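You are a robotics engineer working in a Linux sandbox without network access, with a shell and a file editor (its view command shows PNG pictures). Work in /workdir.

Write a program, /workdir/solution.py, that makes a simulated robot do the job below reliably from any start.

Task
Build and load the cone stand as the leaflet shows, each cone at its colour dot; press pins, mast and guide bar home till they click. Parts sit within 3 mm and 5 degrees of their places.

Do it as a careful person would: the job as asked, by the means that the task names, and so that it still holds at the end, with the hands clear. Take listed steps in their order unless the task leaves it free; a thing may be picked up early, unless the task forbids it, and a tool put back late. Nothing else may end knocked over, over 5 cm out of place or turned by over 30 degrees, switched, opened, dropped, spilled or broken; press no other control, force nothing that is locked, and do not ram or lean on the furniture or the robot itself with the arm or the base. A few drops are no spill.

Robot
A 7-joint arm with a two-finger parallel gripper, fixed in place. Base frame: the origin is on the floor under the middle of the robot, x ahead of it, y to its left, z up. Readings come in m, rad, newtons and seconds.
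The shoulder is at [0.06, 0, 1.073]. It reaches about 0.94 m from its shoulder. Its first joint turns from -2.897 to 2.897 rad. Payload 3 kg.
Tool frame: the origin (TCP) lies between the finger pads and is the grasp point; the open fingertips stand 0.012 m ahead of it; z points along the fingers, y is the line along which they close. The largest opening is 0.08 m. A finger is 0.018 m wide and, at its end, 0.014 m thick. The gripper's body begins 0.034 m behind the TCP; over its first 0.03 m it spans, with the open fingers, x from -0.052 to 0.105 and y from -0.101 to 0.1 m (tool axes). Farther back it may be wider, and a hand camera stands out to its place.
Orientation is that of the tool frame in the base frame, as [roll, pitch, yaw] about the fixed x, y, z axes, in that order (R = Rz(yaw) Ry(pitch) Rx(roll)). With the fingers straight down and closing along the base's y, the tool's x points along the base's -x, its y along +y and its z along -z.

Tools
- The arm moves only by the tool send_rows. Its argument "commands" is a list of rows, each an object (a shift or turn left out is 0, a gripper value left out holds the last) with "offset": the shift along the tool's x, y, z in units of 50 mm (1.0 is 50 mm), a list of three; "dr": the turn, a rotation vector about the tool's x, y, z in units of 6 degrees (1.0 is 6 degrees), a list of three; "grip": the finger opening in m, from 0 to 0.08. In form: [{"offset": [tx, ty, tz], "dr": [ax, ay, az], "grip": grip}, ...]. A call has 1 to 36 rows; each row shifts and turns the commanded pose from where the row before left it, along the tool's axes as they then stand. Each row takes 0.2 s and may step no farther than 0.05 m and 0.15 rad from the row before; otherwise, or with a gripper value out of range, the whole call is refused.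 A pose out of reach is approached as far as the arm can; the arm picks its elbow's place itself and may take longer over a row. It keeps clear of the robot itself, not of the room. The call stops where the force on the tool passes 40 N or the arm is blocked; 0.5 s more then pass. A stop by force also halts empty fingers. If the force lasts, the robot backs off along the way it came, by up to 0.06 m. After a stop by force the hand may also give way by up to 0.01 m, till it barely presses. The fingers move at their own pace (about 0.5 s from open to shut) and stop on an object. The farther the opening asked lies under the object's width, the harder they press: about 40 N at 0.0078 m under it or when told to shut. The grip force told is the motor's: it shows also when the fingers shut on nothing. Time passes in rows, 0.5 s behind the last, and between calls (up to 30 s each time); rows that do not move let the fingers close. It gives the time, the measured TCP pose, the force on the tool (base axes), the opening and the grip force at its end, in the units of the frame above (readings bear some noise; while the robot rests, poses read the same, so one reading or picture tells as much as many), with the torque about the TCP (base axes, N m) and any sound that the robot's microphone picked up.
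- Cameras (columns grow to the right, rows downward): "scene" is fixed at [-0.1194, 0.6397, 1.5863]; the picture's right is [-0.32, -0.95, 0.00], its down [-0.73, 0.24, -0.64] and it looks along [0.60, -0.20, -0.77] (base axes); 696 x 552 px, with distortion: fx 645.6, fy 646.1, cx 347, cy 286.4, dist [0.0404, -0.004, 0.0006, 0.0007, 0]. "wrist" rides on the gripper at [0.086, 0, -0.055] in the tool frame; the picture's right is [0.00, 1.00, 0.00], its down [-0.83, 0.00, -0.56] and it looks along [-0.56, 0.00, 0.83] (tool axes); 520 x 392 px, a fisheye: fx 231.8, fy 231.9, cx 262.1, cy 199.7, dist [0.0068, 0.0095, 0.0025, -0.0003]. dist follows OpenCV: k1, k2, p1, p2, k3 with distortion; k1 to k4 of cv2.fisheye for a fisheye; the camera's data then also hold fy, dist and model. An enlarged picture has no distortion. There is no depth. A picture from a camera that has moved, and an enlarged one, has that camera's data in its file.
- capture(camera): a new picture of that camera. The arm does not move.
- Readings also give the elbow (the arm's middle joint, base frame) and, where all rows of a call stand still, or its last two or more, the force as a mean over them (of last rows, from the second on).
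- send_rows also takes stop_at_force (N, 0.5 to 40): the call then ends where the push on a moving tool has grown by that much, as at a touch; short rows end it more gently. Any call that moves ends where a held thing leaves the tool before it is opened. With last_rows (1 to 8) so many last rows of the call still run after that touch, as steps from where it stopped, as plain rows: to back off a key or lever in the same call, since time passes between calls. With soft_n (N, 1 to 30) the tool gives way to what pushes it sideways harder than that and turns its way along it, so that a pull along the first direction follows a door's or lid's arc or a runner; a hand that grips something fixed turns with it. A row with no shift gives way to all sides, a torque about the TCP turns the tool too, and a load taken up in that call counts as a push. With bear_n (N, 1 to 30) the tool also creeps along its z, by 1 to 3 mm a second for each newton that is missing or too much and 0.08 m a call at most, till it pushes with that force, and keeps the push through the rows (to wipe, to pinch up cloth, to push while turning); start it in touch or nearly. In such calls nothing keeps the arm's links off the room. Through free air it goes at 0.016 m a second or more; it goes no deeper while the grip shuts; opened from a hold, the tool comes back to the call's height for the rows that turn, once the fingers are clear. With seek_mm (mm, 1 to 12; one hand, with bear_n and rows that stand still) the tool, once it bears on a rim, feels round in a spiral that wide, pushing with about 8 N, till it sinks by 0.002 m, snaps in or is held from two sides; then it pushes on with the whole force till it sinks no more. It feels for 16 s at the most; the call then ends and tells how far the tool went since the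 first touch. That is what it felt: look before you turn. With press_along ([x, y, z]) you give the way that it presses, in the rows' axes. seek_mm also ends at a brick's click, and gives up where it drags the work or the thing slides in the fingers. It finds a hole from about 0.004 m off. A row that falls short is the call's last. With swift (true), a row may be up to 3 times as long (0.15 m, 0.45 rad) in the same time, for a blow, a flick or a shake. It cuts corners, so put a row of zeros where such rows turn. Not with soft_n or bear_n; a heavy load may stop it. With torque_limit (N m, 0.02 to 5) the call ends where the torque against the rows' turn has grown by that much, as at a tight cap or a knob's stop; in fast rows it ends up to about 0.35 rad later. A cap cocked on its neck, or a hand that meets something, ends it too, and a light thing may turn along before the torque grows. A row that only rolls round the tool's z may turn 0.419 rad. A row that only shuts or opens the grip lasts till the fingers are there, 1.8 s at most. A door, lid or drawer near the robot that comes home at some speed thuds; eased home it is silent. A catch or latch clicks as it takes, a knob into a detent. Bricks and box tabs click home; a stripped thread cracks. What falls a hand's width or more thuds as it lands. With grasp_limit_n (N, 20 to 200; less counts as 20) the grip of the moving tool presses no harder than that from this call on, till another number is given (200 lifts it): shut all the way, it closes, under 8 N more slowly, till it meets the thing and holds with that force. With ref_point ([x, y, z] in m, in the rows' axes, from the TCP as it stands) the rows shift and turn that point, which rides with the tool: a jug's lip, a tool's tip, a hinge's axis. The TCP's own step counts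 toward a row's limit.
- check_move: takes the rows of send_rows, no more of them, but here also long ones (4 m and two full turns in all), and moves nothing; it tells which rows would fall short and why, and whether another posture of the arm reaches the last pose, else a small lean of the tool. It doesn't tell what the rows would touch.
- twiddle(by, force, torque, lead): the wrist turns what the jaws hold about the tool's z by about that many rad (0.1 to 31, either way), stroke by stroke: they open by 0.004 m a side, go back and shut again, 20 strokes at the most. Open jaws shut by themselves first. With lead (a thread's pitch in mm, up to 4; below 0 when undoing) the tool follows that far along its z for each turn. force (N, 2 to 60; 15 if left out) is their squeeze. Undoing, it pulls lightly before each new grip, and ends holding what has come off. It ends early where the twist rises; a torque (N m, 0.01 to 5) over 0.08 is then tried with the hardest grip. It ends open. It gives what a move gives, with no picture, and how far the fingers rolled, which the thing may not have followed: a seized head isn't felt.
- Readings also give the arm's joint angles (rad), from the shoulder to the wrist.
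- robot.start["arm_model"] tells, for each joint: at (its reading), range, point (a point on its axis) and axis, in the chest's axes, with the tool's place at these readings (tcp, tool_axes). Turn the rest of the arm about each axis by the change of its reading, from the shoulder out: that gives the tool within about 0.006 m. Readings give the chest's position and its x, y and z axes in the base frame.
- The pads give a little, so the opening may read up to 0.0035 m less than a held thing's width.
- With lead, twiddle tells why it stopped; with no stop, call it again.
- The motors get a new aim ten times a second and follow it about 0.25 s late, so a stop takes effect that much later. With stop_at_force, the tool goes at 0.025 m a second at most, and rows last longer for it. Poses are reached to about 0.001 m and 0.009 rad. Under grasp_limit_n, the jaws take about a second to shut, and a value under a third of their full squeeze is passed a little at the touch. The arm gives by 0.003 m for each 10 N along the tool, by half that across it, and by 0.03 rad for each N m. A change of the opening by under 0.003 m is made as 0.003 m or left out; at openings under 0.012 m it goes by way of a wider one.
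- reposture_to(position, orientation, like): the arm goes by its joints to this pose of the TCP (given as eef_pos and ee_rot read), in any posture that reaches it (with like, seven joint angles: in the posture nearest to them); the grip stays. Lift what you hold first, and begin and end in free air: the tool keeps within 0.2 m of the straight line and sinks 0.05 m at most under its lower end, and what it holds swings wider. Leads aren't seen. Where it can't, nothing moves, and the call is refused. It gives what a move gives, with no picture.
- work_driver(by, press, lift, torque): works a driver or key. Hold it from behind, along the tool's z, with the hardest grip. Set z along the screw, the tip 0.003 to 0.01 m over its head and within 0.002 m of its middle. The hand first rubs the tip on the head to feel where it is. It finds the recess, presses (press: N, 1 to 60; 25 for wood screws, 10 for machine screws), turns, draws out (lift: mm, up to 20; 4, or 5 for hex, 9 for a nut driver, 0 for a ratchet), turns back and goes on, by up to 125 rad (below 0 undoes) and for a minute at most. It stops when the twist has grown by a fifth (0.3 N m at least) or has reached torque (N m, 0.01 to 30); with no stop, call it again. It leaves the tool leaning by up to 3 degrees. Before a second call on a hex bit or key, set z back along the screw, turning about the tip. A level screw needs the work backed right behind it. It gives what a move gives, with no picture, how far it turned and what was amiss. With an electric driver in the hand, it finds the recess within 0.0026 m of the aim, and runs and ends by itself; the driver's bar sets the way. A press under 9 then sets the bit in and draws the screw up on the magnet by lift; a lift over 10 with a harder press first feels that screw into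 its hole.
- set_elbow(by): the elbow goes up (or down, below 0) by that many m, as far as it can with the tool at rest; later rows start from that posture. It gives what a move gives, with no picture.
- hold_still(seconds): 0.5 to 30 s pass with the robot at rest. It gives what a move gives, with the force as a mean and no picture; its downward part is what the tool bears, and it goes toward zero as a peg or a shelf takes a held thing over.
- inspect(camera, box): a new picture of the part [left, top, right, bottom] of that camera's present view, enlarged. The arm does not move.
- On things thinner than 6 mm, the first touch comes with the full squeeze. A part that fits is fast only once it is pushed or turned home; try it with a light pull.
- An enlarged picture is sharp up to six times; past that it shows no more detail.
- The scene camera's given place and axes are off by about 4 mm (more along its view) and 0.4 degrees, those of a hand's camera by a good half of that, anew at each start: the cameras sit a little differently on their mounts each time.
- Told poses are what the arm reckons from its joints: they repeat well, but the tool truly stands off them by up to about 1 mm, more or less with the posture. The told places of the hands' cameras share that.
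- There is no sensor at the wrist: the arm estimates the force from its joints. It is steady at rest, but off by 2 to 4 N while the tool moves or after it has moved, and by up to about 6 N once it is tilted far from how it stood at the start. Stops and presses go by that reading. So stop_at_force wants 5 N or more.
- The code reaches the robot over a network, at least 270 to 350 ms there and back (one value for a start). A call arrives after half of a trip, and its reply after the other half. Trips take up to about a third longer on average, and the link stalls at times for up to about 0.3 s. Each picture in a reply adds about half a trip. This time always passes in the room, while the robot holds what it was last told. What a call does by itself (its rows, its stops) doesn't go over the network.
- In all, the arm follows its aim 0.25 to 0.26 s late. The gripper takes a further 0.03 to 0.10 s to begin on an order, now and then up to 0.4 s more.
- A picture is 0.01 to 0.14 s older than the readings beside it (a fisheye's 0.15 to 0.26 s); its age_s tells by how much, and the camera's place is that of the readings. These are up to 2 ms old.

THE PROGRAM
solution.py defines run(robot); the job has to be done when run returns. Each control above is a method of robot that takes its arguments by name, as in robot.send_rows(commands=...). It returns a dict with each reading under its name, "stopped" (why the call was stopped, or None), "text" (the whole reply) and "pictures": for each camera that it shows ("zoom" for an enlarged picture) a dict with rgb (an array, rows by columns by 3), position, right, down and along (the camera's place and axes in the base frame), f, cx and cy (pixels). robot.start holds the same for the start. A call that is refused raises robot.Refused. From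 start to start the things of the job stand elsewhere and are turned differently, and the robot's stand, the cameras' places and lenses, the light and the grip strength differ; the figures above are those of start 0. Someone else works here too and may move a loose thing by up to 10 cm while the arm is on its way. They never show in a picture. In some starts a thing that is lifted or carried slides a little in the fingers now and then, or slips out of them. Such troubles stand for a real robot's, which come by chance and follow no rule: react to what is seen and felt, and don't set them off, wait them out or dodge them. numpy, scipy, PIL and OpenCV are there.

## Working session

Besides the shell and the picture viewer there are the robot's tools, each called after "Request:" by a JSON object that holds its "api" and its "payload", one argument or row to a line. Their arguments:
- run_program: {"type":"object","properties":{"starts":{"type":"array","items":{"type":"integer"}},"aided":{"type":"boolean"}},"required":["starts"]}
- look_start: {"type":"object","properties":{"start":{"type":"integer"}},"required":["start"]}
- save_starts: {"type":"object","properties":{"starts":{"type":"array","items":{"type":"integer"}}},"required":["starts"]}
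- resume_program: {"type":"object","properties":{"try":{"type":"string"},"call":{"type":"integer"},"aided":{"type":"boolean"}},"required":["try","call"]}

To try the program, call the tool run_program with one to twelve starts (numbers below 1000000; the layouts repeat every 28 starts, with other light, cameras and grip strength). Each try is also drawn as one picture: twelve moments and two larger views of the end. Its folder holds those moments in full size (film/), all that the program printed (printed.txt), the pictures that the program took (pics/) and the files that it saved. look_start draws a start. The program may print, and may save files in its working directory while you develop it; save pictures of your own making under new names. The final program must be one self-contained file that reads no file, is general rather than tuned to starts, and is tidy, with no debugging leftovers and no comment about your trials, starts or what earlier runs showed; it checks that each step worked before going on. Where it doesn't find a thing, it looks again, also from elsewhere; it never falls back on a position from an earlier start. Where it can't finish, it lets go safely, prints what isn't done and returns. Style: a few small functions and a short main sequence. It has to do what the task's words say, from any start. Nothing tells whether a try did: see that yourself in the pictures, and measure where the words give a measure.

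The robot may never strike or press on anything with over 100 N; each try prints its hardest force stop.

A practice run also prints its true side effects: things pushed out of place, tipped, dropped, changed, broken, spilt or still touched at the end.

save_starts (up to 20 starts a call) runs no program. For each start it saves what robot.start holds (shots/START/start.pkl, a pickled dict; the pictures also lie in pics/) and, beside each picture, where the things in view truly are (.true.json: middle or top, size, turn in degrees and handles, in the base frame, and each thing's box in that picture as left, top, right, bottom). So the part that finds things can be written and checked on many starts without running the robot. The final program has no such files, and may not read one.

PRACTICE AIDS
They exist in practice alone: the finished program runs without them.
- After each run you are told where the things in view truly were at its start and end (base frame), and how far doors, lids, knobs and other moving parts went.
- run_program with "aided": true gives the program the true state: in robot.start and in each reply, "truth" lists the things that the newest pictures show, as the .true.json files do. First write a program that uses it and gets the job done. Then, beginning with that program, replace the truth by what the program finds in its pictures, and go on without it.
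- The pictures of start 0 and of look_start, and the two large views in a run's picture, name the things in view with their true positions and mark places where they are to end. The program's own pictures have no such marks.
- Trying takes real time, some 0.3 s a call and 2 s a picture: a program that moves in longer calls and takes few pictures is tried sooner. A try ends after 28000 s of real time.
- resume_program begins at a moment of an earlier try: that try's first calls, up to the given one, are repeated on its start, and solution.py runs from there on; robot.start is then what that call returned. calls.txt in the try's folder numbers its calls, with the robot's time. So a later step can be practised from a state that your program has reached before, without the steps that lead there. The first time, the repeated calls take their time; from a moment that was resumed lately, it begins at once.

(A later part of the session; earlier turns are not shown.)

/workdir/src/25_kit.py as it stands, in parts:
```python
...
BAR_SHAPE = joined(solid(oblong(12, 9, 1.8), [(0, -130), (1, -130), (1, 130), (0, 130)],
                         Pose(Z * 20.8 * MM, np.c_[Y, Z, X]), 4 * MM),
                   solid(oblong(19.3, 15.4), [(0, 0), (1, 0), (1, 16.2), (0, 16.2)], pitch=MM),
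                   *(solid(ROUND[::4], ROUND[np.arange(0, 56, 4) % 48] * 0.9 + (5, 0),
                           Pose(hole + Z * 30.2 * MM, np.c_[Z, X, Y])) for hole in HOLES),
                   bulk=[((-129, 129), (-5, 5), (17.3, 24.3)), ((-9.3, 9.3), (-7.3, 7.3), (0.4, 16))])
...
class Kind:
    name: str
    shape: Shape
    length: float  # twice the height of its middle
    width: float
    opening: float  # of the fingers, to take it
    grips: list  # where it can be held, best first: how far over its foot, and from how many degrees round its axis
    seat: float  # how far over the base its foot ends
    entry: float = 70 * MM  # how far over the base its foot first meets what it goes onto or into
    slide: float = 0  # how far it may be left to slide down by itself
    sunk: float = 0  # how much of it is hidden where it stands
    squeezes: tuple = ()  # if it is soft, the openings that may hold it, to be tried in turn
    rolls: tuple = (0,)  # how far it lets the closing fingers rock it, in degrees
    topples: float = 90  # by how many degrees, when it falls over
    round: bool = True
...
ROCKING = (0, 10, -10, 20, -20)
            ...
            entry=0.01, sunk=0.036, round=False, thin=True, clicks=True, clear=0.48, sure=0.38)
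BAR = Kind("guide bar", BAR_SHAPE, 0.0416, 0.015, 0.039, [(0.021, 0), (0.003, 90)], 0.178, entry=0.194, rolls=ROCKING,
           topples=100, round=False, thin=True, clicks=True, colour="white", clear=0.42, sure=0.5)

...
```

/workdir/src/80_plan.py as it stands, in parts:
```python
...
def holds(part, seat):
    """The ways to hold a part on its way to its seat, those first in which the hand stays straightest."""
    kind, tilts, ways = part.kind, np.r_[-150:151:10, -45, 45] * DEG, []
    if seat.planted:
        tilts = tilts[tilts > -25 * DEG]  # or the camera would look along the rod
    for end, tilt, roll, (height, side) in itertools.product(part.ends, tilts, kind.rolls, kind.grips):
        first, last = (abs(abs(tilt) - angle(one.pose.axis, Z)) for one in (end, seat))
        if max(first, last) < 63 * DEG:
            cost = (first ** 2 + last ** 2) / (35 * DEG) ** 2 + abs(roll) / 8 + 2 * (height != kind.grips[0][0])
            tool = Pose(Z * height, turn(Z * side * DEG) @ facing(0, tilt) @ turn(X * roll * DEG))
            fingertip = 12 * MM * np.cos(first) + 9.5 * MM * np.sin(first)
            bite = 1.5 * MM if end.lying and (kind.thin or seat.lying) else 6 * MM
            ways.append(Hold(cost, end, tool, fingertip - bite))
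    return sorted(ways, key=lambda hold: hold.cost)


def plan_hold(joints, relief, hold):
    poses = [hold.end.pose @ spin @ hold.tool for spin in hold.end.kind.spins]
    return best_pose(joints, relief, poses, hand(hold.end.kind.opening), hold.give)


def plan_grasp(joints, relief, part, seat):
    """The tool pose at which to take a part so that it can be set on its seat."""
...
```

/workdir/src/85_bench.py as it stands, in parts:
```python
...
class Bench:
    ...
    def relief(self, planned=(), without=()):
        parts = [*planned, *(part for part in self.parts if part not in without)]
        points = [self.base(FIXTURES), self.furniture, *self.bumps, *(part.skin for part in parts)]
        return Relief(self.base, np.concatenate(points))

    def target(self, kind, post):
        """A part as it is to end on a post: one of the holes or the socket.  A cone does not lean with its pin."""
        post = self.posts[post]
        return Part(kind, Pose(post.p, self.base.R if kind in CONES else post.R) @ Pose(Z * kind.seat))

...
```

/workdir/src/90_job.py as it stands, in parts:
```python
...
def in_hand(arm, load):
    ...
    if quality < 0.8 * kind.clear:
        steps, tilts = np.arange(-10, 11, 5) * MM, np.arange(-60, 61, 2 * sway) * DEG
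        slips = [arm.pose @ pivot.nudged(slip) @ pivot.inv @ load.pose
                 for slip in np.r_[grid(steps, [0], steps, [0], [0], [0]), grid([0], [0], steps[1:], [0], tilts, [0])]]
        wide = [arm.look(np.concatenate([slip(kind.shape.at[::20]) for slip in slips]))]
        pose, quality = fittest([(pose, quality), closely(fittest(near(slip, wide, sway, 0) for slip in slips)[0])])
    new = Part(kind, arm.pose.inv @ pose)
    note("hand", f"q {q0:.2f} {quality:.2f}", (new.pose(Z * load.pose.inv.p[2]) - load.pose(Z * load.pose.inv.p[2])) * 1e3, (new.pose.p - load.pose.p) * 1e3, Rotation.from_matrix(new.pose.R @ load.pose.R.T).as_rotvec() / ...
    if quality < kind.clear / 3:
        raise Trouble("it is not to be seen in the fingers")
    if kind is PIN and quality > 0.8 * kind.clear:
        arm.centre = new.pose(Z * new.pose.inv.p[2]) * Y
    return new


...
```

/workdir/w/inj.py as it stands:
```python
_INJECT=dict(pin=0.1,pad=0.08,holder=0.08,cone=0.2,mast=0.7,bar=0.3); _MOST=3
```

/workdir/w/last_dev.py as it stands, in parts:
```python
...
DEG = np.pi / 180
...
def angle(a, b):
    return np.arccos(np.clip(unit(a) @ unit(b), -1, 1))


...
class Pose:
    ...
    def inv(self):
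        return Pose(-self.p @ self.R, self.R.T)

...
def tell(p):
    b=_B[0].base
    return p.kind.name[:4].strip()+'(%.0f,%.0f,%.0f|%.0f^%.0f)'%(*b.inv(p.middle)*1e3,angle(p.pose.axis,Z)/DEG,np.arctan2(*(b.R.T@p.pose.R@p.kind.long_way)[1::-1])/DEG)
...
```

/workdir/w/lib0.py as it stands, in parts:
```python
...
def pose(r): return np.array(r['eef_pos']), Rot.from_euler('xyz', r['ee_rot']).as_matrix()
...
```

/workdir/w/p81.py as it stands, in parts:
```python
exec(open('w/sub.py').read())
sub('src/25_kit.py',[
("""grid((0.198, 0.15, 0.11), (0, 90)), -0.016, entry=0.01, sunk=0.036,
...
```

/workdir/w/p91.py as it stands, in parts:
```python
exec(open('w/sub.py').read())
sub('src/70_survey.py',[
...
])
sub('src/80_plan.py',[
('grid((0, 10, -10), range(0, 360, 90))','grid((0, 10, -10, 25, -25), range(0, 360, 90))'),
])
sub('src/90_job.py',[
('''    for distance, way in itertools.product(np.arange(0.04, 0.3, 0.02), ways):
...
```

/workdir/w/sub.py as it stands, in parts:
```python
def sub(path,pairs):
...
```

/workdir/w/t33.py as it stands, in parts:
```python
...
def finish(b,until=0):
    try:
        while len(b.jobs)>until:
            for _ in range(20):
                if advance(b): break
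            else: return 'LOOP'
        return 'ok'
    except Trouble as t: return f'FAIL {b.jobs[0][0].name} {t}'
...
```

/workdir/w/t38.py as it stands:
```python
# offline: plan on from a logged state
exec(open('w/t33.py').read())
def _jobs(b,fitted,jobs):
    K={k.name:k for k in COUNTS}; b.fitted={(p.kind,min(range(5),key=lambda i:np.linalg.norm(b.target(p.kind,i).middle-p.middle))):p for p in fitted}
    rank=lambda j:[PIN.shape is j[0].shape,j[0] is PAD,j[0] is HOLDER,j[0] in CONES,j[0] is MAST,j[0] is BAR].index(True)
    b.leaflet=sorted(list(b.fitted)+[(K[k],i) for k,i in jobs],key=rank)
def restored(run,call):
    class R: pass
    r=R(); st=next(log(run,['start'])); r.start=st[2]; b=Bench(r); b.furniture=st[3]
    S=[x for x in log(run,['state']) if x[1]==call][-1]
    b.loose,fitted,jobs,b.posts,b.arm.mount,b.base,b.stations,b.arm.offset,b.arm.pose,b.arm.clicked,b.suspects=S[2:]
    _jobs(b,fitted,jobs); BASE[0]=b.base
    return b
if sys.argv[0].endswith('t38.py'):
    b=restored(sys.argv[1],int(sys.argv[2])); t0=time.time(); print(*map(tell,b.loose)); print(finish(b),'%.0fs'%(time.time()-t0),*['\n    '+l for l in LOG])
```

Request:
{"api": "resume_program", "payload": {
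  "try": "056_start234",
  "call": 459,
  "aided": true
}}

```text
start 234: the program ran to its end; ended at 1426 s after 228 calls; force stops 0; side effects: none; picture: runs/058_start234/film.png
truly, at the start (base frame, m): felt pad middle [0.703, 0.449, 0.76], turned -45.0 degrees; cone holder middle [0.413, 0.413, 0.769], turned -114.0 degrees; overlock cone middle [0.2, 0.791, 0.804], turned 71.0 degrees; felt pad middle [0.769, 0.384, 0.76], turned -45.0 degrees; cone holder middle [0.521, 0.33, 0.769], turned -54.0 degrees; overlock cone middle [0.332, 0.743, 0.804], turned -45.0 degrees; felt pad middle [0.64, 0.385, 0.76], turned -45.0 degrees; cone holder middle [0.595, 0.313, 0.769], turned -60.0 degrees; overlock cone middle [0.159, 0.631, 0.804], turned 32.0 degrees; felt pad middle [0.705, 0.32, 0.76], turned -45.0 degrees; cone holder middle [0.616, 0.203, 0.769], turned -93.0 degrees; overlock cone middle [0.301, 0.832, 0.804], turned -16.0 degrees; spool pin middle [0.279, 0.548, 0.791], turned -45.0 degrees; spool pin middle [0.315, 0.513, 0.791], turned -45.0 degrees; spool pin middle [0.35, 0.477, 0.791], turned -45.0 degrees; spool pin middle [0.385, 0.442, 0.791], turned -45.0 degrees
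truly, at the end (base frame, m): felt pad middle [0.474, 0.497, 0.775], turned -170.0 degrees; overlock cone middle [0.363, 0.608, 0.834], turned 57.0 degrees; felt pad middle [0.529, 0.442, 0.775], turned 132.0 degrees; overlock cone middle [0.419, 0.552, 0.834], turned -29.0 degrees; felt pad middle [0.419, 0.551, 0.775], turned -10.0 degrees; overlock cone middle [0.474, 0.497, 0.834], turned -18.0 degrees; felt pad middle [0.364, 0.608, 0.775], turned 7.0 degrees; overlock cone middle [0.528, 0.442, 0.834], turned 18.0 degrees; guide mast middle [0.487, 0.565, 0.86], turned -45.0 degrees; thread guide bar middle [0.487, 0.565, 0.967], turned 136.0 degrees; cone stand base middle [0.458, 0.536, 0.765], turned -45.0 degrees; cone stand kit board middle [0.456, 0.534, 0.757], turned -45.0 degrees
The stand is built and loaded.
```

```bash
cd /workdir; cut -c1-200 runs/058_start234/notes.txt
```

```text
[459] PUSH guid(238,-59,-8|71^-5) [35. -0.  0.] [ 88.2 -55.9  10.3] 90 25
[463]     settle 0.45 [ 0.3  0.3 -0. ]
[465] pushed [129.4 -56.3  11. ] None
[516] found 
      guid(238,-59,-8|71^-5) -> guid(273,-59,-8|73^-4) 0.25 
      guid(273,-59,-8|71^-5) -> guid(273,-59,-8|73^-4) 0.25 
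      guid(277,-59,-13|8^-1) -> guid(273,-59,-8|73^-4) 0.27 
      guid(-254,-149,4|16^178) -> guid(-258,-144,-9|25^179) -0.03 
      guid(264,-73,-22|2^-2) -> guid(273,-59,-8|73^-4) 0.26
[516] PUSH guid(273,-59,-8|73^-4) [-17.5 -30.3   0. ] [400.2 -40.3  -0.8] -120 0
[521]     settle 0.55 [0.1 0.5 0. ]
[523] pushed [379.2 -77.1  -1. ] None
[575] found 
      guid(273,-59,-8|73^-4) -> guid(258,-77,-8|74^-12) 0.29 
      guid(255,-90,-8|73^-4) -> guid(258,-77,-8|74^-12) 0.25 
      guid(266,-81,-9|5^-10) -> guid(258,-77,-8|74^-12) 0.25 
      guid(24,-34,-20|1^180) -> guid(3,-37,-24|29^180) 0.04 
      guid(247,-91,-18|3^170) -> guid(258,-77,-8|74^168) 0.25
[575] PUSH guid(258,-77,-9|74^-12) [-17.5 -30.3   0. ] [384.5 -74.5  -0.2] -120 0
[583]     settle 0.75 [-0.2 -0.9 -0. ]
[585] pushed [ 363.7 -111.3   -0.2] None
[637] found 
      guid(258,-77,-9|74^-12) -> guid(248,-92,-15|102^-18) 0.28 
      guid(240,-108,-9|74^-12) -> guid(248,-92,-15|102^-18) 0.28 
      guid(247,-92,-11|1^-17) -> guid(248,-92,-15|102^-18) 0.29 
      guid(37,-33,-21|4^179) -> guid(10,-37,-23|29^-180) 0.05 
      guid(214,-95,-19|2^-17) -> guid(248,-92,-15|102^-18) 0.30
[637] PICK guid(248,-92,-16|102^-18) cost 9.61 rise 11 72 52
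[640] doubt q 0.35
[644] pick q 0.33 [ 0.1 -0.2  0.6] 0.9825
[647] grip 0.0192 36.0 [ 0.1  0.3 -2.1]
[653] hand q 0.16 0.17 [-1.5  0.   0.4] [-1.5  0.   0.4] [ 0.3 -0.  -0.4] 0.0192 36.1
[657]     settle 0.65 [-0.3 -0.6 -0. ]
[658] down 1.6 of 0.0 [-0.6  1.1] [2.0, 2.9, 4.8] False 90 50
[662] check q 0.25 [-0.4  1.   1.2] [ 0.1 -1.6 57.3]
[662] PICK guid(-1,59,200|2^0) cost 0.61 rise 0 -180 2
[665] doubt q 0.42
[669] pick q 0.38 [ 0.2 -0.4  0.1] 1.2936
[672] grip 0.0152 36.4 [0.4 0.1 0.4]
[675] hand q 0.43 0.43 [ 0.4 -0.5  0.3] [ 0.4 -0.4  0.3] [-0.3 -0.1  0. ] 0.0152 35.8
[677]     settle 0.45 [ 0.2  0.4 -0. ]
[678] down 1.1 of 0.0 [0.1 1.1] [0.2, -0.3, 2.8] False -179 0
[679] press [ 0.1  0.2 -0. ] [-1.3, -3.2, 5.2] False
[680] press [ 0.1  0.3 -0.1] [-1.9, -4.1, 10.0] False
[681]   HEARD snap
[681] press [-0.1 -0.  -1.2] [-2.2, -3.5, 13.5] True
[686] check q 0.31 [ 0.2  0.8 -0.7] [ 0.1 -0.5 57.3]
```

```bash
cd /workdir && cat > w/t104.py <<'E'
import sys; A=sys.argv[1:]; sys.argv=sys.argv[:1]
exec(open('w/t38.py').read())
for call in (459,516,575,637):
  b=restored('058_start234',call); p=b.loose[0]; print(tell(p))
  for h0 in (0.003,0.001,-0.001):
    BAR.grips=[(0.021,0),(h0,90)]
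    rel=b.relief(); n=[]
    for h in holds(p,p):
        c=plan_hold(b.arm.joints,rel,h)
        if c.pose: n.append((round(h.cost+c.cost,1),round(c.rise*1e3),round(angle(c.pose.axis,-Z)/DEG),np.round(p.pose.inv(c.pose.p)*1e3).tolist()))
    print('  ',h0,len(n),sorted(n)[:2],round(plan_grasp(b.arm.joints,rel,p,b.target(BAR,4)).cost,1))
E
python3 w/t104.py
```

```text
guid(238,-59,-8|71^-5)
   0.003 0 [] inf
   0.001 0 [] inf
   -0.001 0 [] inf
guid(273,-59,-8|73^-4)
   0.003 0 [] inf
   0.001 0 [] inf
   -0.001 11 [(np.float64(4.0), 9, 5, [-0.0, -9.0, 2.0]), (np.float64(4.3), 10, 14, [-1.0, -10.0, 2.0])] 7.0
guid(258,-77,-9|74^-12)
   0.003 0 [] inf
   0.001 0 [] inf
   -0.001 5 [(np.float64(4.9), 11, 24, [-1.0, -11.0, 2.0]), (np.float64(5.4), 12, 29, [-1.0, -12.0, 2.0])] 7.0
guid(248,-92,-16|102^-18)
   0.003 25 [(np.float64(4.3), 12, 12, [-0.0, -12.0, 1.0]), (np.float64(4.6), 9, 22, [-0.0, -9.0, 1.0])] 9.6
   0.001 27 [(np.float64(3.8), 5, 12, [-0.0, -5.0, -0.0]), (np.float64(4.3), 5, 12, [-0.0, -5.0, -0.0])] 9.6
   -0.001 35 [(np.float64(3.4), 5, 12, [-0.0, -5.0, -2.0]), (np.float64(3.5), 3, 2, [-0.0, -3.0, -2.0])] 9.2
```

```bash
cd /workdir && python3 - <<'E'
exec(open('w/sub.py').read())
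sub('src/25_kit.py',[('''BAR = Kind("guide bar", BAR_SHAPE, 0.0416, 0.015, 0.039, [(0.021, 0), (0.003, 90)], 0.178, entry=0.194, rolls=ROCKING,
           topples=100, round=False, thin=True, clicks=True, colour="white", clear=0.42, sure=0.5)''',
'''BAR = Kind("guide bar", BAR_SHAPE, 0.0416, 0.015, 0.039, [(0.021, 0), (-0.001, 90), (0.003, 90)], 0.178, entry=0.194,
           rolls=ROCKING, topples=100, round=False, thin=True, clicks=True, colour="white", clear=0.42, sure=0.5)''')])
sub('src/80_plan.py',[('''            cost = (first ** 2 + last ** 2) / (35 * DEG) ** 2 + abs(roll) / 8 + 2 * (height != kind.grips[0][0])
''','''            cost = (first ** 2 + last ** 2) / (35 * DEG) ** 2 + abs(roll) / 8
            cost += 2 * (height != kind.grips[0][0]) + 2 * (height < 0)
''')])
sub('src/90_job.py',[('if quality < kind.clear / 3:','if quality < kind.clear / (4 if by_sleeve else 3):')])
sub('src/25_kit.py',[('where it can be held, best first: how far over its foot, and from how many degrees round its axis','where it can be held, the best first: how far over its foot, and from how many degrees round its axis')])
E
cat > w/t105.py <<'E'
import sys; sys.argv=sys.argv[:1]
exec(open('w/t38.py').read())
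for call in (459,516,575,637):
  b=restored('058_start234',call); LOG.clear(); t0=time.time(); print(finish(b),'%.0fs'%(time.time()-t0),*['\n    '+l for l in LOG])
E
timeout 500 python3 w/t105.py | cut -c1-200 | head -30; ./build.sh w/dbg.py w/inj.py
```

```text
ok 9s 
    push guid(238,-59,-8|71^-5) by [80. -7.  0.] yaw85 tilt25 
    guid(317,-66,-8|71^-5)->guid(-210,0,-15|100^-90) c9.1 yaw85 tilt11 up11 | yaw180 tilt40 up1 
    guid(-210,0,-15|100^-90)->guid(-0,58,199|0^1) c11.0 yaw-172 tilt51 up12 | yaw91 tilt50 up0
ok 1s 
    guid(273,-59,-8|73^-4)->guid(-0,58,199|0^1) c9.0 yaw86 tilt34 up13 | yaw91 tilt40 up0
ok 1s 
    guid(258,-77,-9|74^-12)->guid(-0,58,199|0^1) c9.0 yaw78 tilt34 up13 | yaw91 tilt40 up0
ok 1s 
    guid(248,-92,-16|102^-18)->guid(-0,58,199|0^1) c9.6 yaw72 tilt52 up11 | yaw91 tilt50 up0
```

Request:
{"api": "run_program", "payload": {
  "starts": [280,281,282,283,284,285,286,287],
  "aided": true
}}

```text
start 280: the program ran to its end; ended at 937 s after 485 calls; force stops 0; side effects: none; picture: runs/059_start280/film.png
truly, at the start (base frame, m): felt pad middle [0.739, 0.414, 0.76], turned -45.0 degrees; cone holder middle [0.623, 0.316, 0.769], turned -141.0 degrees; overlock cone middle [0.234, 0.712, 0.804], turned -45.0 degrees; felt pad middle [0.804, 0.349, 0.76], turned -45.0 degrees; cone holder middle [0.537, 0.318, 0.769], turned 0.0 degrees; overlock cone middle [0.366, 0.667, 0.804], turned -132.0 degrees; felt pad middle [0.675, 0.35, 0.76], turned -45.0 degrees; cone holder middle [0.634, 0.25, 0.769], turned -162.0 degrees; overlock cone middle [0.236, 0.584, 0.804], turned 112.0 degrees; felt pad middle [0.74, 0.285, 0.76], turned -45.0 degrees; cone holder middle [0.46, 0.341, 0.769], turned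 -146.0 degrees; overlock cone middle [0.301, 0.774, 0.804], turned -45.0 degrees; spool pin middle [0.315, 0.513, 0.791], turned -45.0 degrees; spool pin middle [0.35, 0.477, 0.791], turned -45.0 degrees; spool pin middle [0.385, 0.442, 0.791], turned -45.0 degrees; spool pin middle [0.421, 0.407, 0.791], turned -45.0 degrees
truly, at the end (base frame, m): felt pad middle [0.51, 0.461, 0.775], turned -164.0 degrees; cone holder middle [0.564, 0.405, 0.799], turned -90.0 degrees; overlock cone middle [0.4, 0.573, 0.834], turned -64.0 degrees; felt pad middle [0.565, 0.405, 0.775], turned -30.0 degrees; overlock cone middle [0.454, 0.518, 0.834], turned -104.0 degrees; felt pad middle [0.454, 0.517, 0.775], turned 5.0 degrees; overlock cone middle [0.51, 0.462, 0.834], turned 72.0 degrees; felt pad middle [0.399, 0.571, 0.775], turned 10.0 degrees; overlock cone middle [0.565, 0.407, 0.834], turned -114.0 degrees; guide mast middle [0.523, 0.53, 0.86], turned -45.0 degrees; thread guide bar middle [0.523, 0.53, 0.967], turned -45.0 degrees; cone stand base middle [0.493, 0.5, 0.765], turned -45.0 degrees; cone stand kit board middle [0.492, 0.499, 0.757], turned -45.0 degrees
The stand is built and loaded.

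start 281: the program ran to its end; ended at 878 s after 472 calls; force stops 0; side effects: none; picture: runs/059_start281/film.png
truly, at the start (base frame, m): felt pad middle [0.739, 0.414, 0.76], turned -45.0 degrees; cone holder middle [0.453, 0.374, 0.769], turned -165.0 degrees; overlock cone middle [0.215, 0.735, 0.804], turned -110.0 degrees; felt pad middle [0.804, 0.349, 0.76], turned -45.0 degrees; cone holder middle [0.511, 0.332, 0.769], turned -148.0 degrees; overlock cone middle [0.366, 0.73, 0.804], turned 131.0 degrees; felt pad middle [0.675, 0.35, 0.76], turned -45.0 degrees; cone holder middle [0.632, 0.277, 0.769], turned 80.0 degrees; overlock cone middle [0.318, 0.663, 0.804], turned -136.0 degrees; felt pad middle [0.74, 0.285, 0.76], turned -45.0 degrees; cone holder middle [0.654, 0.155, 0.769], turned 75.0 degrees; overlock cone middle [0.344, 0.854, 0.804], turned -123.0 degrees; spool pin middle [0.315, 0.513, 0.791], turned -45.0 degrees; spool pin middle [0.35, 0.477, 0.791], turned -45.0 degrees; spool pin middle [0.385, 0.442, 0.791], turned -45.0 degrees; spool pin middle [0.421, 0.407, 0.791], turned -45.0 degrees
truly, at the end (base frame, m): felt pad middle [0.509, 0.461, 0.775], turned -150.0 degrees; overlock cone middle [0.4, 0.572, 0.834], turned -134.0 degrees; felt pad middle [0.565, 0.406, 0.775], turned 16.0 degrees; cone holder middle [0.565, 0.406, 0.799], turned -128.0 degrees; overlock cone middle [0.455, 0.516, 0.834], turned 131.0 degrees; felt pad middle [0.399, 0.572, 0.775], turned 5.0 degrees; overlock cone middle [0.509, 0.461, 0.834], turned -159.0 degrees; felt pad middle [0.454, 0.516, 0.775], turned 0.0 degrees; overlock cone middle [0.565, 0.407, 0.834], turned -55.0 degrees; guide mast middle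 [0.523, 0.53, 0.86], turned -45.0 degrees; thread guide bar middle [0.523, 0.53, 0.967], turned 135.0 degrees; cone stand base middle [0.493, 0.5, 0.765], turned -45.0 degrees; cone stand kit board middle [0.491, 0.499, 0.757], turned -45.0 degrees
The stand is built and loaded.

start 282: the program ran to its end; ended at 1068 s after 556 calls; force stops 0; side effects: none; picture: runs/059_start282/film.png
truly, at the start (base frame, m): felt pad middle [0.633, 0.378, 0.76], turned -45.0 degrees; cone holder middle [0.509, 0.173, 0.769], turned 164.0 degrees; overlock cone middle [0.107, 0.688, 0.804], turned 47.0 degrees; felt pad middle [0.698, 0.313, 0.76], turned -45.0 degrees; cone holder middle [0.489, 0.25, 0.769], turned -46.0 degrees; overlock cone middle [0.25, 0.694, 0.804], turned -168.0 degrees; felt pad middle [0.569, 0.315, 0.76], turned -45.0 degrees; cone holder middle [0.557, 0.228, 0.769], turned -167.0 degrees; overlock cone middle [0.071, 0.581, 0.804], turned -53.0 degrees; felt pad middle [0.634, 0.25, 0.76], turned -45.0 degrees; cone holder middle [0.316, 0.278, 0.764], turned 122.0 degrees; overlock cone middle [0.177, 0.762, 0.804], turned 49.0 degrees; spool pin middle [0.209, 0.477, 0.791], turned -45.0 degrees; spool pin middle [0.244, 0.442, 0.791], turned -45.0 degrees; spool pin middle [0.279, 0.407, 0.791], turned -45.0 degrees; spool pin middle [0.315, 0.371, 0.791], turned -45.0 degrees
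truly, at the end (base frame, m): felt pad middle [0.459, 0.371, 0.775], turned -158.0 degrees; overlock cone middle [0.293, 0.536, 0.834], turned 38.0 degrees; felt pad middle [0.403, 0.426, 0.775], turned 19.0 degrees; overlock cone middle [0.349, 0.482, 0.834], turned -160.0 degrees; felt pad middle [0.348, 0.482, 0.775], turned -7.0 degrees; overlock cone middle [0.404, 0.426, 0.834], turned -94.0 degrees; felt pad middle [0.293, 0.536, 0.775], turned 9.0 degrees; overlock cone middle [0.458, 0.371, 0.834], turned -28.0 degrees; guide mast middle [0.416, 0.494, 0.86], turned 135.0 degrees; thread guide bar middle [0.416, 0.494, 0.967], turned -46.0 degrees; cone stand base middle [0.387, 0.465, 0.765], turned -45.0 degrees; cone stand kit board middle [0.385, 0.463, 0.757], turned -45.0 degrees
The stand is built and loaded.

start 283: the program ran to its end; ended at 1905 s after 1046 calls; force stops 0; side effects: none; picture: runs/059_start283/film.png
truly, at the start (base frame, m): felt pad middle [0.704, 0.378, 0.76], turned -45.0 degrees; cone holder middle [0.486, 0.276, 0.769], turned 11.0 degrees; overlock cone middle [0.129, 0.667, 0.804], turned 50.0 degrees; felt pad middle [0.769, 0.313, 0.76], turned -45.0 degrees; cone holder middle [0.584, 0.222, 0.769], turned -120.0 degrees; overlock cone middle [0.302, 0.646, 0.804], turned -48.0 degrees; felt pad middle [0.64, 0.315, 0.76], turned -45.0 degrees; cone holder middle [0.559, 0.295, 0.769], turned 137.0 degrees; overlock cone middle [0.2, 0.535, 0.804], turned 152.0 degrees; felt pad middle [0.705, 0.25, 0.76], turned -45.0 degrees; cone holder middle [0.535, 0.139, 0.765], turned -56.0 degrees; overlock cone middle [0.258, 0.786, 0.804], turned 133.0 degrees; spool pin middle [0.279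, 0.477, 0.791], turned -45.0 degrees; spool pin middle [0.315, 0.442, 0.791], turned -45.0 degrees; spool pin middle [0.35, 0.407, 0.791], turned -45.0 degrees; spool pin middle [0.385, 0.371, 0.791], turned -45.0 degrees
truly, at the end (base frame, m): felt pad middle [0.305, 0.536, 0.77], turned -36.0 degrees; cone holder middle [0.486, 0.276, 0.769], turned 11.0 degrees; overlock cone middle [0.129, 0.667, 0.804], turned 50.0 degrees; felt pad middle [0.761, 0.316, 0.764], turned -36.0 degrees; cone holder middle [0.584, 0.222, 0.769], turned -120.0 degrees; overlock cone middle [0.447, 0.326, 0.804], turned -80.0 degrees; felt pad middle [0.639, 0.316, 0.76], turned -45.0 degrees; cone holder middle [0.559, 0.295, 0.769], turned 137.0 degrees; overlock cone middle [0.66, 0.157, 0.804], turned 94.0 degrees; felt pad middle [0.653, 0.292, 0.768], turned -31.0 degrees; cone holder middle [0.535, 0.139, 0.765], turned -56.0 degrees; overlock cone middle [0.258, 0.786, 0.804], turned 133.0 degrees; spool pin middle [0.529, 0.371, 0.798], turned -91.0 degrees; spool pin middle [0.475, 0.428, 0.798], turned -61.0 degrees; spool pin middle [0.203, 0.554, 0.753], turned -143.0 degrees; spool pin middle [0.422, 0.484, 0.798], turned -32.0 degrees
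Stopped (pin: the arm was stopped on its way; the fingers met something; it has slipped from the fingers; it does not sit right; it is not where it was put; it does not go in; it is no longer where it was). Not fitted: pin, felt pad, felt pad, felt pad, felt pad, holder, holder, holder, holder, purple cone, yellow cone, teal cone, red cone, mast, guide bar

start 284: the program ran to its end; ended at 889 s after 462 calls; force stops 0; side effects: none; picture: runs/059_start284/film.png
truly, at the start (base frame, m): felt pad middle [0.598, 0.414, 0.76], turned -45.0 degrees; cone holder middle [0.314, 0.365, 0.769], turned 27.0 degrees; overlock cone middle [0.119, 0.735, 0.804], turned 65.0 degrees; felt pad middle [0.663, 0.349, 0.76], turned -45.0 degrees; cone holder middle [0.403, 0.304, 0.769], turned -45.0 degrees; overlock cone middle [0.226, 0.707, 0.804], turned -45.0 degrees; felt pad middle [0.534, 0.35, 0.76], turned -45.0 degrees; cone holder middle [0.512, 0.239, 0.769], turned 116.0 degrees; overlock cone middle [0.159, 0.6, 0.804], turned -140.0 degrees; felt pad middle [0.599, 0.285, 0.76], turned -45.0 degrees; cone holder middle [0.51, 0.124, 0.769], turned -92.0 degrees; overlock cone middle [0.25, 0.813, 0.804], turned 25.0 degrees; spool pin middle [0.173, 0.513, 0.791], turned -45.0 degrees; spool pin middle [0.209, 0.477, 0.791], turned -45.0 degrees; spool pin middle [0.244, 0.442, 0.791], turned -45.0 degrees; spool pin middle [0.279, 0.407, 0.791], turned -45.0 degrees
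truly, at the end (base frame, m): felt pad middle [0.423, 0.406, 0.775], turned 54.0 degrees; overlock cone middle [0.258, 0.572, 0.834], turned 77.0 degrees; felt pad middle [0.368, 0.46, 0.775], turned 28.0 degrees; overlock cone middle [0.313, 0.517, 0.834], turned -66.0 degrees; felt pad middle [0.313, 0.517, 0.775], turned -6.0 degrees; overlock cone middle [0.369, 0.462, 0.834], turned -105.0 degrees; felt pad middle [0.257, 0.572, 0.775], turned 49.0 degrees; overlock cone middle [0.423, 0.406, 0.834], turned 43.0 degrees; guide mast middle [0.381, 0.53, 0.86], turned 135.0 degrees; thread guide bar middle [0.381, 0.53, 0.967], turned -45.0 degrees; cone stand base middle [0.352, 0.5, 0.765], turned -45.0 degrees; cone stand kit board middle [0.35, 0.499, 0.757], turned -45.0 degrees
The stand is built and loaded.

start 285: the program ran to its end; ended at 1127 s after 582 calls; force stops 0; side effects: none; picture: runs/059_start285/film.png
truly, at the start (base frame, m): felt pad middle [0.704, 0.449, 0.76], turned -45.0 degrees; cone holder middle [0.486, 0.353, 0.769], turned 55.0 degrees; overlock cone middle [0.15, 0.636, 0.804], turned 92.0 degrees; felt pad middle [0.769, 0.384, 0.76], turned -45.0 degrees; cone holder middle [0.682, 0.526, 0.769], turned -67.0 degrees; overlock cone middle [0.332, 0.742, 0.804], turned -45.0 degrees; felt pad middle [0.64, 0.385, 0.76], turned -45.0 degrees; cone holder middle [0.565, 0.312, 0.769], turned -172.0 degrees; overlock cone middle [0.257, 0.684, 0.804], turned -46.0 degrees; felt pad middle [0.705, 0.32, 0.76], turned -45.0 degrees; cone holder middle [0.415, 0.404, 0.769], turned 82.0 degrees; overlock cone middle [0.226, 0.766, 0.804], turned -52.0 degrees; spool pin middle [0.279, 0.548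, 0.791], turned -45.0 degrees; spool pin middle [0.315, 0.513, 0.791], turned -45.0 degrees; spool pin middle [0.35, 0.477, 0.791], turned -45.0 degrees; spool pin middle [0.385, 0.442, 0.791], turned -45.0 degrees
truly, at the end (base frame, m): felt pad middle [0.474, 0.496, 0.775], turned -42.0 degrees; overlock cone middle [0.364, 0.607, 0.834], turned 64.0 degrees; felt pad middle [0.529, 0.441, 0.775], turned 9.0 degrees; overlock cone middle [0.419, 0.552, 0.834], turned -32.0 degrees; felt pad middle [0.419, 0.551, 0.775], turned -7.0 degrees; overlock cone middle [0.474, 0.497, 0.834], turned -78.0 degrees; felt pad middle [0.364, 0.607, 0.775], turned 9.0 degrees; overlock cone middle [0.53, 0.441, 0.834], turned -60.0 degrees; guide mast middle [0.487, 0.565, 0.86], turned 135.0 degrees; thread guide bar middle [0.487, 0.565, 0.967], turned -46.0 degrees; cone stand base middle [0.458, 0.536, 0.765], turned -45.0 degrees; cone stand kit board middle [0.456, 0.534, 0.757], turned -45.0 degrees
The stand is built and loaded.

start 286: the program ran to its end; ended at 897 s after 462 calls; force stops 0; side effects: none; picture: runs/059_start286/film.png
truly, at the start (base frame, m): felt pad middle [0.633, 0.378, 0.76], turned -45.0 degrees; cone holder middle [0.39, 0.32, 0.769], turned 26.0 degrees; overlock cone middle [0.058, 0.676, 0.804], turned -55.0 degrees; felt pad middle [0.698, 0.313, 0.76], turned -45.0 degrees; cone holder middle [0.543, 0.253, 0.769], turned 58.0 degrees; overlock cone middle [0.211, 0.625, 0.804], turned -49.0 degrees; felt pad middle [0.569, 0.315, 0.76], turned -45.0 degrees; cone holder middle [0.426, 0.269, 0.769], turned 156.0 degrees; overlock cone middle [0.153, 0.534, 0.804], turned 54.0 degrees; felt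 pad middle [0.634, 0.25, 0.76], turned -45.0 degrees; cone holder middle [0.549, 0.088, 0.769], turned 56.0 degrees; overlock cone middle [0.223, 0.795, 0.804], turned -35.0 degrees; spool pin middle [0.209, 0.477, 0.791], turned -45.0 degrees; spool pin middle [0.244, 0.442, 0.791], turned -45.0 degrees; spool pin middle [0.279, 0.407, 0.791], turned -45.0 degrees; spool pin middle [0.315, 0.371, 0.791], turned -45.0 degrees
truly, at the end (base frame, m): felt pad middle [0.459, 0.371, 0.775], turned -5.0 degrees; overlock cone middle [0.293, 0.536, 0.834], turned -53.0 degrees; felt pad middle [0.403, 0.426, 0.775], turned 25.0 degrees; overlock cone middle [0.348, 0.481, 0.834], turned -42.0 degrees; felt pad middle [0.293, 0.537, 0.775], turned 5.0 degrees; overlock cone middle [0.404, 0.426, 0.834], turned 18.0 degrees; felt pad middle [0.347, 0.48, 0.775], turned 14.0 degrees; overlock cone middle [0.459, 0.37, 0.834], turned -112.0 degrees; guide mast middle [0.417, 0.494, 0.86], turned 135.0 degrees; thread guide bar middle [0.417, 0.494, 0.967], turned -45.0 degrees; cone stand base middle [0.387, 0.465, 0.765], turned -45.0 degrees; cone stand kit board middle [0.385, 0.463, 0.757], turned -45.0 degrees
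The stand is built and loaded.

start 287: the program ran to its end; ended at 1646 s after 827 calls; force stops 0; side effects: none; picture: runs/059_start287/film.png
truly, at the start (base frame, m): felt pad middle [0.668, 0.414, 0.76], turned -45.0 degrees; cone holder middle [0.39, 0.37, 0.769], turned -83.0 degrees; overlock cone middle [0.085, 0.691, 0.804], turned 13.0 degrees; felt pad middle [0.733, 0.349, 0.76], turned -45.0 degrees; cone holder middle [0.45, 0.314, 0.769], turned -73.0 degrees; overlock cone middle [0.299, 0.814, 0.804], turned -29.0 degrees; felt pad middle [0.605, 0.35, 0.76], turned -45.0 degrees; cone holder middle [0.562, 0.26, 0.769], turned -3.0 degrees; overlock cone middle [0.222, 0.659, 0.804], turned -21.0 degrees; felt pad middle [0.67, 0.285, 0.76], turned -45.0 degrees; cone holder middle [0.469, 0.248, 0.769], turned 58.0 degrees; overlock cone middle [0.169, 0.781, 0.804], turned -5.0 degrees; spool pin middle [0.244, 0.513, 0.791], turned -45.0 degrees; spool pin middle [0.279, 0.477, 0.791], turned -45.0 degrees; spool pin middle [0.315, 0.442, 0.791], turned -45.0 degrees; spool pin middle [0.35, 0.407, 0.791], turned -45.0 degrees
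truly, at the end (base frame, m): felt pad middle [0.668, 0.414, 0.76], turned -45.0 degrees; cone holder middle [0.581, 0.192, 0.769], turned -139.0 degrees; overlock cone middle [0.085, 0.691, 0.804], turned 13.0 degrees; felt pad middle [0.733, 0.349, 0.76], turned -45.0 degrees; cone holder middle [0.45, 0.314, 0.769], turned -73.0 degrees; overlock cone middle [0.299, 0.814, 0.804], turned -29.0 degrees; felt pad middle [0.604, 0.35, 0.76], turned -45.0 degrees; cone holder middle [0.52, 0.312, 0.769], turned -3.0 degrees; overlock cone middle [0.222, 0.659, 0.804], turned -21.0 degrees; felt pad middle [0.67, 0.285, 0.76], turned -45.0 degrees; cone holder middle [0.469, 0.248, 0.769], turned 58.0 degrees; overlock cone middle [0.169, 0.781, 0.804], turned -5.0 degrees; spool pin middle [0.328, 0.571, 0.798], turned -52.0 degrees; spool pin middle [0.365, 0.397, 0.753], turned -38.0 degrees; spool pin middle [0.383, 0.516, 0.798], turned -45.0 degrees; spool pin middle [0.439, 0.462, 0.798], turned 45.0 degrees
Stopped (pin: it is not in sight and within reach). Not fitted: pin, felt pad, felt pad, felt pad, felt pad, holder, holder, holder, holder, purple cone, yellow cone, teal cone, red cone, mast, guide bar
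```

```bash
cd /workdir; grep -v "settle\|press \|HEARD" runs/059_start283/notes.txt | cut -c1-170 | sed -n '3,200p' | grep -v " 0\.0[0-9] *$\| -0\.[0-9]* *$" | head -170
```

```text
[18] PICK pin(-34,-102,21|0^101) cost 0.80 rise 0 101 0
[20] pick q 0.71 [-1.3  2.4  0.4] 2.5071
[23] grip 0.0077 40.9 [ 0.2 -0.1  0. ]
[25] hand q 0.72 0.72 [ 2.6  0.7 -1.7] [ 4.   0.5 -1.6] [0.2 1.1 0. ] 0.0077 40.7
[30] down 5.2 of 0.0 [ 0.4 -0.7] [-1.2, 2.0, 0.2] False 105 1
[38] check q 0.74 [-0.3  0.1  1. ] [-0.3  0.7 57.3]
[38] PICK pin(16,-102,21|0^90) cost 0.80 rise 0 90 0
[40] pick q 0.71 [-0.9  2.1  0.4] 2.2889
[43] grip 0.0079 41.0 [-0.5 -0.3  0.3]
[45] hand q 0.70 0.70 [ 3.   0.1 -1.6] [ 3.9  0.1 -1.6] [0.  0.7 0. ] 0.0079 40.7
[48] down 10.0 of 0.0 [ 0.3 -1. ] [-1.6, 1.3, 0.7] False 105 1
[58] check q 0.74 [-0.3  0.   0.9] [ 0.   0.9 57.3]
[58] PICK pin(-84,-102,21|0^123) cost 0.80 rise 0 108 0
[60] pick q 0.62 [-1.1  0.5  0.4] 0.225
[63] grip 0.0077 41.1 [ 0.1  0.2 -0.4]
[65] hand q 0.69 0.69 [ 0.3 -0.1 -0.3] [-0.4 -0.2 -0.3] [ 0.1 -0.5 -0. ] 0.0077 41.2
[69] down 4.4 of 0.0 [-0.3  0.1] [-1.5, 3.0, 0.8] False 90 1
[77] check q 0.73 [-0.2  0.1  1.4] [-0.2  0.4 57.3]
[77] PICK pin(-134,-102,21|1^136) cost 0.81 rise 0 136 1
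[79] pick q 0.68 [-2.   1.2  0.1] 2.2143
[82] grip 0.0077 40.8 [ 0.4 -0.4  0.8]
[84] hand q 0.68 0.68 [ 2.9  0.  -1.8] [ 3.7 -0.1 -1.7] [0.1 0.6 0. ] 0.0077 41.5
[87] down 5.6 of 0.0 [-0.3 -0.1] [-1.8, 1.5, 0.7] False 90 2
[95] check q 0.75 [-0.3  0.5  0.8] [-0.1  1.2 57.3]
[95] PICK felt(328,39,-11|0^114) cost 0.70 rise 0 69 0
[97] pick q 0.69 [-1.3  1.   0.2] 0.1467
[100]   STOPPED stopped in row 3: the held thing left the tool; the commanded pose is now the measured one
[101] grip 0.051 2.3 [-0.1  0.5 -0.5]
[101]   INJECT 7 of 21
[102]   STOPPED injected
[102] TROUBLE the arm was stopped on its way
[150] found 
      felt(328,39,-11|0^114) -> felt(325,51,-23|167^112) 0.17 
      felt(-117,0,4|1^0) -> felt(-142,-13,5|160^13) 0.14 
      felt(255,40,4|0^0) -> felt(259,33,-3|0^0) 0.72 
      felt(290,55,-18|0^0) -> felt(259,33,-3|0^15) 0.69
[150] PICK felt(236,39,-11|0^124) cost 0.70 rise 0 79 0
[152] doubt q 0.38
[155] pick q 0.33 [-0.3  0.5  0.2] 0.2198
[157] TROUBLE the fingers met something
[197] found 
      felt(236,39,-11|0^124) -> felt(233,39,-11|0^124) 0.56 
      felt(-117,0,4|1^0) -> felt(-118,-12,3|70^63) 0.20 
      felt(230,35,-18|0^0) -> felt(233,39,-11|0^0) 0.57
[197] PICK teal(-232,-116,33|0^-44) cost 0.00 rise 0 119 0
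[199] pick q 0.66 [0.2 0.1 0.4] 0.5661
[202] grip 0.0447 40.9 [0.1 0.2 0.2]
[204] hand q 0.54 0.54 [-0.7 -0.2  0.2] [-0.2  0.   0.2] [-0.1  0.3 -0. ] 0.0447 41.2
[211] check q 0.65 [0.5 2.1 0.1] [ 0.2  0.5 57.3]
[211] PICK yell(-238,34,33|0^18) cost 0.00 rise 0 122 0
[213] pick q 0.59 [0.3 0.  0.2] 0.5505
[216] grip 0.0455 40.5 [-0.2 -0.1 -0.1]
[216]   INJECT 4 of 21
[217]   STOPPED injected
[217] TROUBLE the arm was stopped on its way
[289] found 
      yell(-238,34,33|0^18) -> yell(-237,34,33|0^107) 0.71 
      yell(90,-90,33|0^0) -> yell(94,-88,31|33^-61) 0.11 
      felt(-118,-12,5|70^-0) -> felt(-116,-12,5|92^-97) 0.21 
      felt(260,50,-28|0^0) -> felt(234,40,-11|0^25) 0.53 
      felt(290,55,-28|0^0) -> felt(298,53,-35|33^-16) 0.22 
      yell(-240,35,33|0^0) -> yell(-237,34,33|0^108) 0.70 
      yell(-255,45,1|90^-40) -> yell(-260,51,-6|88^-25) 0.14 
      yell(-205,10,23|90^-40) -> yell(-209,26,16|95^-18) 0.12
[289] PICK yell(-237,34,33|0^132) cost 0.00 rise 0 122 0
[291] pick q 0.60 [-0.2 -0.3  0.4] 0.5807
[294] grip 0.0455 40.9 [-0.5  0.1 -0.2]
[296] hand q 0.52 0.52 [ 0.4 -0.   0.1] [ 0.7 -0.5  0.1] [ 0.3  0.2 -0. ] 0.0455 41.7
[303] check q 0.57 [0.5 0.5 0.2] [-0.   0.6 57.3]
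[303] PICK felt(-116,-12,6|88^-174) cost 6.12 rise 6 -174 49
[305] doubt q 0.32
[308] pick q 0.41 [ 1.  -0.8 -0.6] 6.3116
[313]   EMPTY 0.0519
[318]   EMPTY 0.0519
[323]   EMPTY 0.051
[327] grip 0.0506 0.8 [-0.  -0.  -0.1]
[330] TROUBLE it has slipped from the fingers
[379] found 
      felt(-116,-12,6|88^-174) -> felt(-115,-17,6|86^-98) 0.19 
      felt(-117,0,4|1^0) -> felt(-147,-7,8|149^25) 0.15 
      felt(260,50,-28|0^0) -> felt(233,40,-11|180^26) 0.55 
      felt(290,50,-28|0^0) -> felt(280,34,-15|33^49) 0.25
[379] PICK felt(328,129,-11|0^-109) cost 0.87 rise 0 56 10
[381] pick q 0.67 [-0.2  1.5 -0. ] 0.2219
[384] grip 0.0506 2.5 [ 0.1  0.2 -0.2]
[384]   INJECT 7 of 26
[385]   STOPPED injected
[385] TROUBLE the arm was stopped on its way
[445] found 
      felt(328,129,-11|0^-109) -> felt(319,126,-7|23^-107) 0.70 
      felt(-117,0,4|1^0) -> felt(-147,-7,9|146^23) 0.15 
      felt(280,34,-14|33^-14) -> felt(260,32,-3|33^-16) 0.69 
      felt(320,130,4|0^0) -> felt(320,126,-7|23^-2) 0.70 
      felt(260,50,-28|0^0) -> felt(233,40,-11|180^15) 0.55 
      felt(290,55,-28|0^0) -> felt(260,32,-3|147^18) 0.68
[445] PICK felt(235,129,-11|0^-79) cost 0.93 rise 0 131 10
[447] pick q 0.69 [-0.6  0.7  0.2] 0.1049
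[450]   STOPPED stopped in row 2: the held thing left the tool; the commanded pose is now the measured one
[451] grip 0.051 1.3 [ 0.8 -0.3  0. ]
[453] hand q 0.60 0.60 [ 0.1 -0.  -0. ] [ 0.1 -0.  -0. ] [-0.1  0.2  0. ] 0.051 1.0
[455] down 31.9 of 31.9 [-0.6  1.3] [0.4, 1.8, 1.0] False 135 9
[459] check q 0.72 [-0.1  6.7  0.3] [-0.2 -0.2 57.3]
[459] TROUBLE it does not sit right
[505] found 
      felt(-117,7,4|0^-0) -> felt(-117,7,4|0^-0) 0.76 
      felt(-115,5,4|0^0) -> felt(-117,7,4|0^0) 0.76 
      felt(260,50,-28|0^0) -> felt(233,39,-11|180^17) 0.53 
      felt(290,55,-28|0^0) -> felt(260,32,-3|33^29) 0.64
[505] PICK felt(-117,7,4|0^-84) cost 5.26 rise 8 126 40
[507] pick q 0.57 [ 0.  -0.4 -0.1] 0.1291
[511] grip 0.0521 0.8 [0.1 0.4 0.5]
[514] hand q 0.53 0.53 [ 2.9 -0.1 -2.6] [ 4.4  0.  -1.4] [-0.2  6.  -0.1] 0.0521 0.7
[517] down 30.3 of 30.4 [-1.1  0.2] [-1.7, 1.5, 3.4] False 30 34
[521] check q 0.05 [ 0.2  1.8 -0.1] [-2.3 -1.8 57.2]
[521] TROUBLE it is not where it was put
[567] found 
      felt(-117,7,4|0^-84) -> felt(-116,-5,5|93^-84) 0.21 
      felt(-117,0,4|1^0) -> felt(-118,-6,2|57^60) 0.17 
      felt(260,50,-28|0^0) -> felt(233,40,-11|180^9) 0.53 
      felt(290,55,-28|0^0) -> felt(260,32,-3|147^68) 0.66
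[567] PUSH felt(-116,-5,6|87^-173) [-30.3  17.5   0. ] [-81.1 -46.5  15.4] 60 25
[572] pushed [-97.7 -37.5  15.9] stopped in row 2: the force on the tool changed by as much as was asked; the commanded pose now lies on the row's line, as far along as t
[617] found 
      felt(-116,-5,6|87^-173) -> felt(-116,-7,6|87^107) 0.21 
      felt(-146,12,6|87^-173) -> felt(-136,25,13|89^-45) 0.21 
      felt(260,50,-28|0^0) -> felt(233,39,-11|180^15) 0.54 
      felt(290,55,-28|0^0) -> felt(260,32,-3|147^62) 0.67
[617] PUSH felt(-116,-7,6|87^-174) [-35.   0.   0.] [-77.5 -19.6  15.4] 90 25
[626] pushed [-119.5  -20.5   15.7] None
[679] found 
      felt(-116,-7,6|87^-174) -> felt(-116,-6,5|95^-113) 0.20 
      felt(-151,-7,6|87^-174) -> felt(-158,-8,8|116^33) 0.14 
      felt(-136,25,13|89^-133) -> felt(-136,25,12|89^138) 0.21 
      felt(260,50,-28|0^0) -> felt(233,40,-11|180^10) 0.54 
      felt(290,55,-28|0^0) -> felt(260,32,-3|147^46) 0.65
[679] PUSH felt(-136,25,13|89^-133) [ -0. -35.   0.] [-152.6   77.9   17.9] 0 0
[684] pushed [-153.1   36.2   18.6] None
[761] found 
      felt(-136,25,13|89^-133) -> felt(-141,15,22|90^160) 0.21 
      felt(-136,-10,13|89^-133) -> felt(-114,-17,27|92^100) 0.19 
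      felt(-116,-6,6|85^-177) -> felt(-116,-6,6|92^115) 0.21 
      pin(-118,1,28|1^111) -> pin(-117,7,27|1^7) 0.73 
      pin(-78,-37,-1|92^177) -> pin(-76,-39,-0|90^-1) 0.39 
      pin(16,-40,-4|88^179) -> pin(13,-42,-0|90^179) 0.37 
      felt(260,50,-28|0^0) -> felt(233,39,-11|180^34) 0.54 
      felt(290,55,-28|0^0) -> felt(260,32,-3|147^62) 0.65
[761] PICK pin(-117,7,27|1^7) cost 4.12 rise 0 -173 31
[763] pick q 0.61 [-0.9 -0.4  0.2] 0.687
[766] grip 0.0079 40.3 [ 0.2 -0.1  0.3]
[768] hand q 0.68 0.68 [ 1.5 -0.  -0.9] [ 1.4  0.  -0.8] [-0.  -0.1 -0. ] 0.0079 41.1
[771] peck 0.0 15.5572 [-1.0, 2.2, 3.1]
[774] peck -1.5 15.656 [-1.8, 2.1, 0.7]
[777] peck 1.5 15.8588 [-2.3, 0.9, 1.6]
[780] peck -3.0 15.6538 [-1.8, 1.2, 1.5]
[784] peck 3.0 15.6586 [-0.7, -0.7, 1.8]
[788] peck -4.5 15.6521 [-0.4, 1.2, 2.4]
[791] peck 4.5 15.7627 [-1.5, 1.0, 2.5]
[792] down 20.9 of 0.0 [-4.3  2.8] [-1.8, 2.6, 0.1] False 150 28
[794] hand q 0.68 0.68 [ 0.2  0.  -0.1] [ 0.3 -0.3 -0.2] [ 0.2  0.1 -0. ] 0.0077 40.7
[799] peck 0.0 15.515 [-1.7, 0.7, 1.6]
[803] peck -1.5 15.714 [-0.4, -0.3, 2.5]
[809] peck 1.5 15.6158 [-0.4, 1.7, 2.0]
[814] peck -3.0 15.713 [0.1, 1.8, 2.6]
[819] peck 3.0 15.616 [0.3, 1.3, 2.5]
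[823] peck -4.5 15.6128 [-1.6, 0.5, 1.6]
[827] peck 4.5 15.4166 [-2.3, 0.5, 2.7]
[828] down 20.9 of 0.0 [-4.1  1.7] [-1.8, -0.7, -0.3] False 150 28
[830] hand q 0.67 0.67 [-0.1 -0.  -0. ] [ 0.1  0.  -0.1] [-0.   0.2 -0. ] 0.0077 40.9
[832] peck 0.0 15.8439 [-1.1, 1.4, 2.4]
[837] peck -1.5 15.6455 [-0.6, -0.3, 1.4]
```

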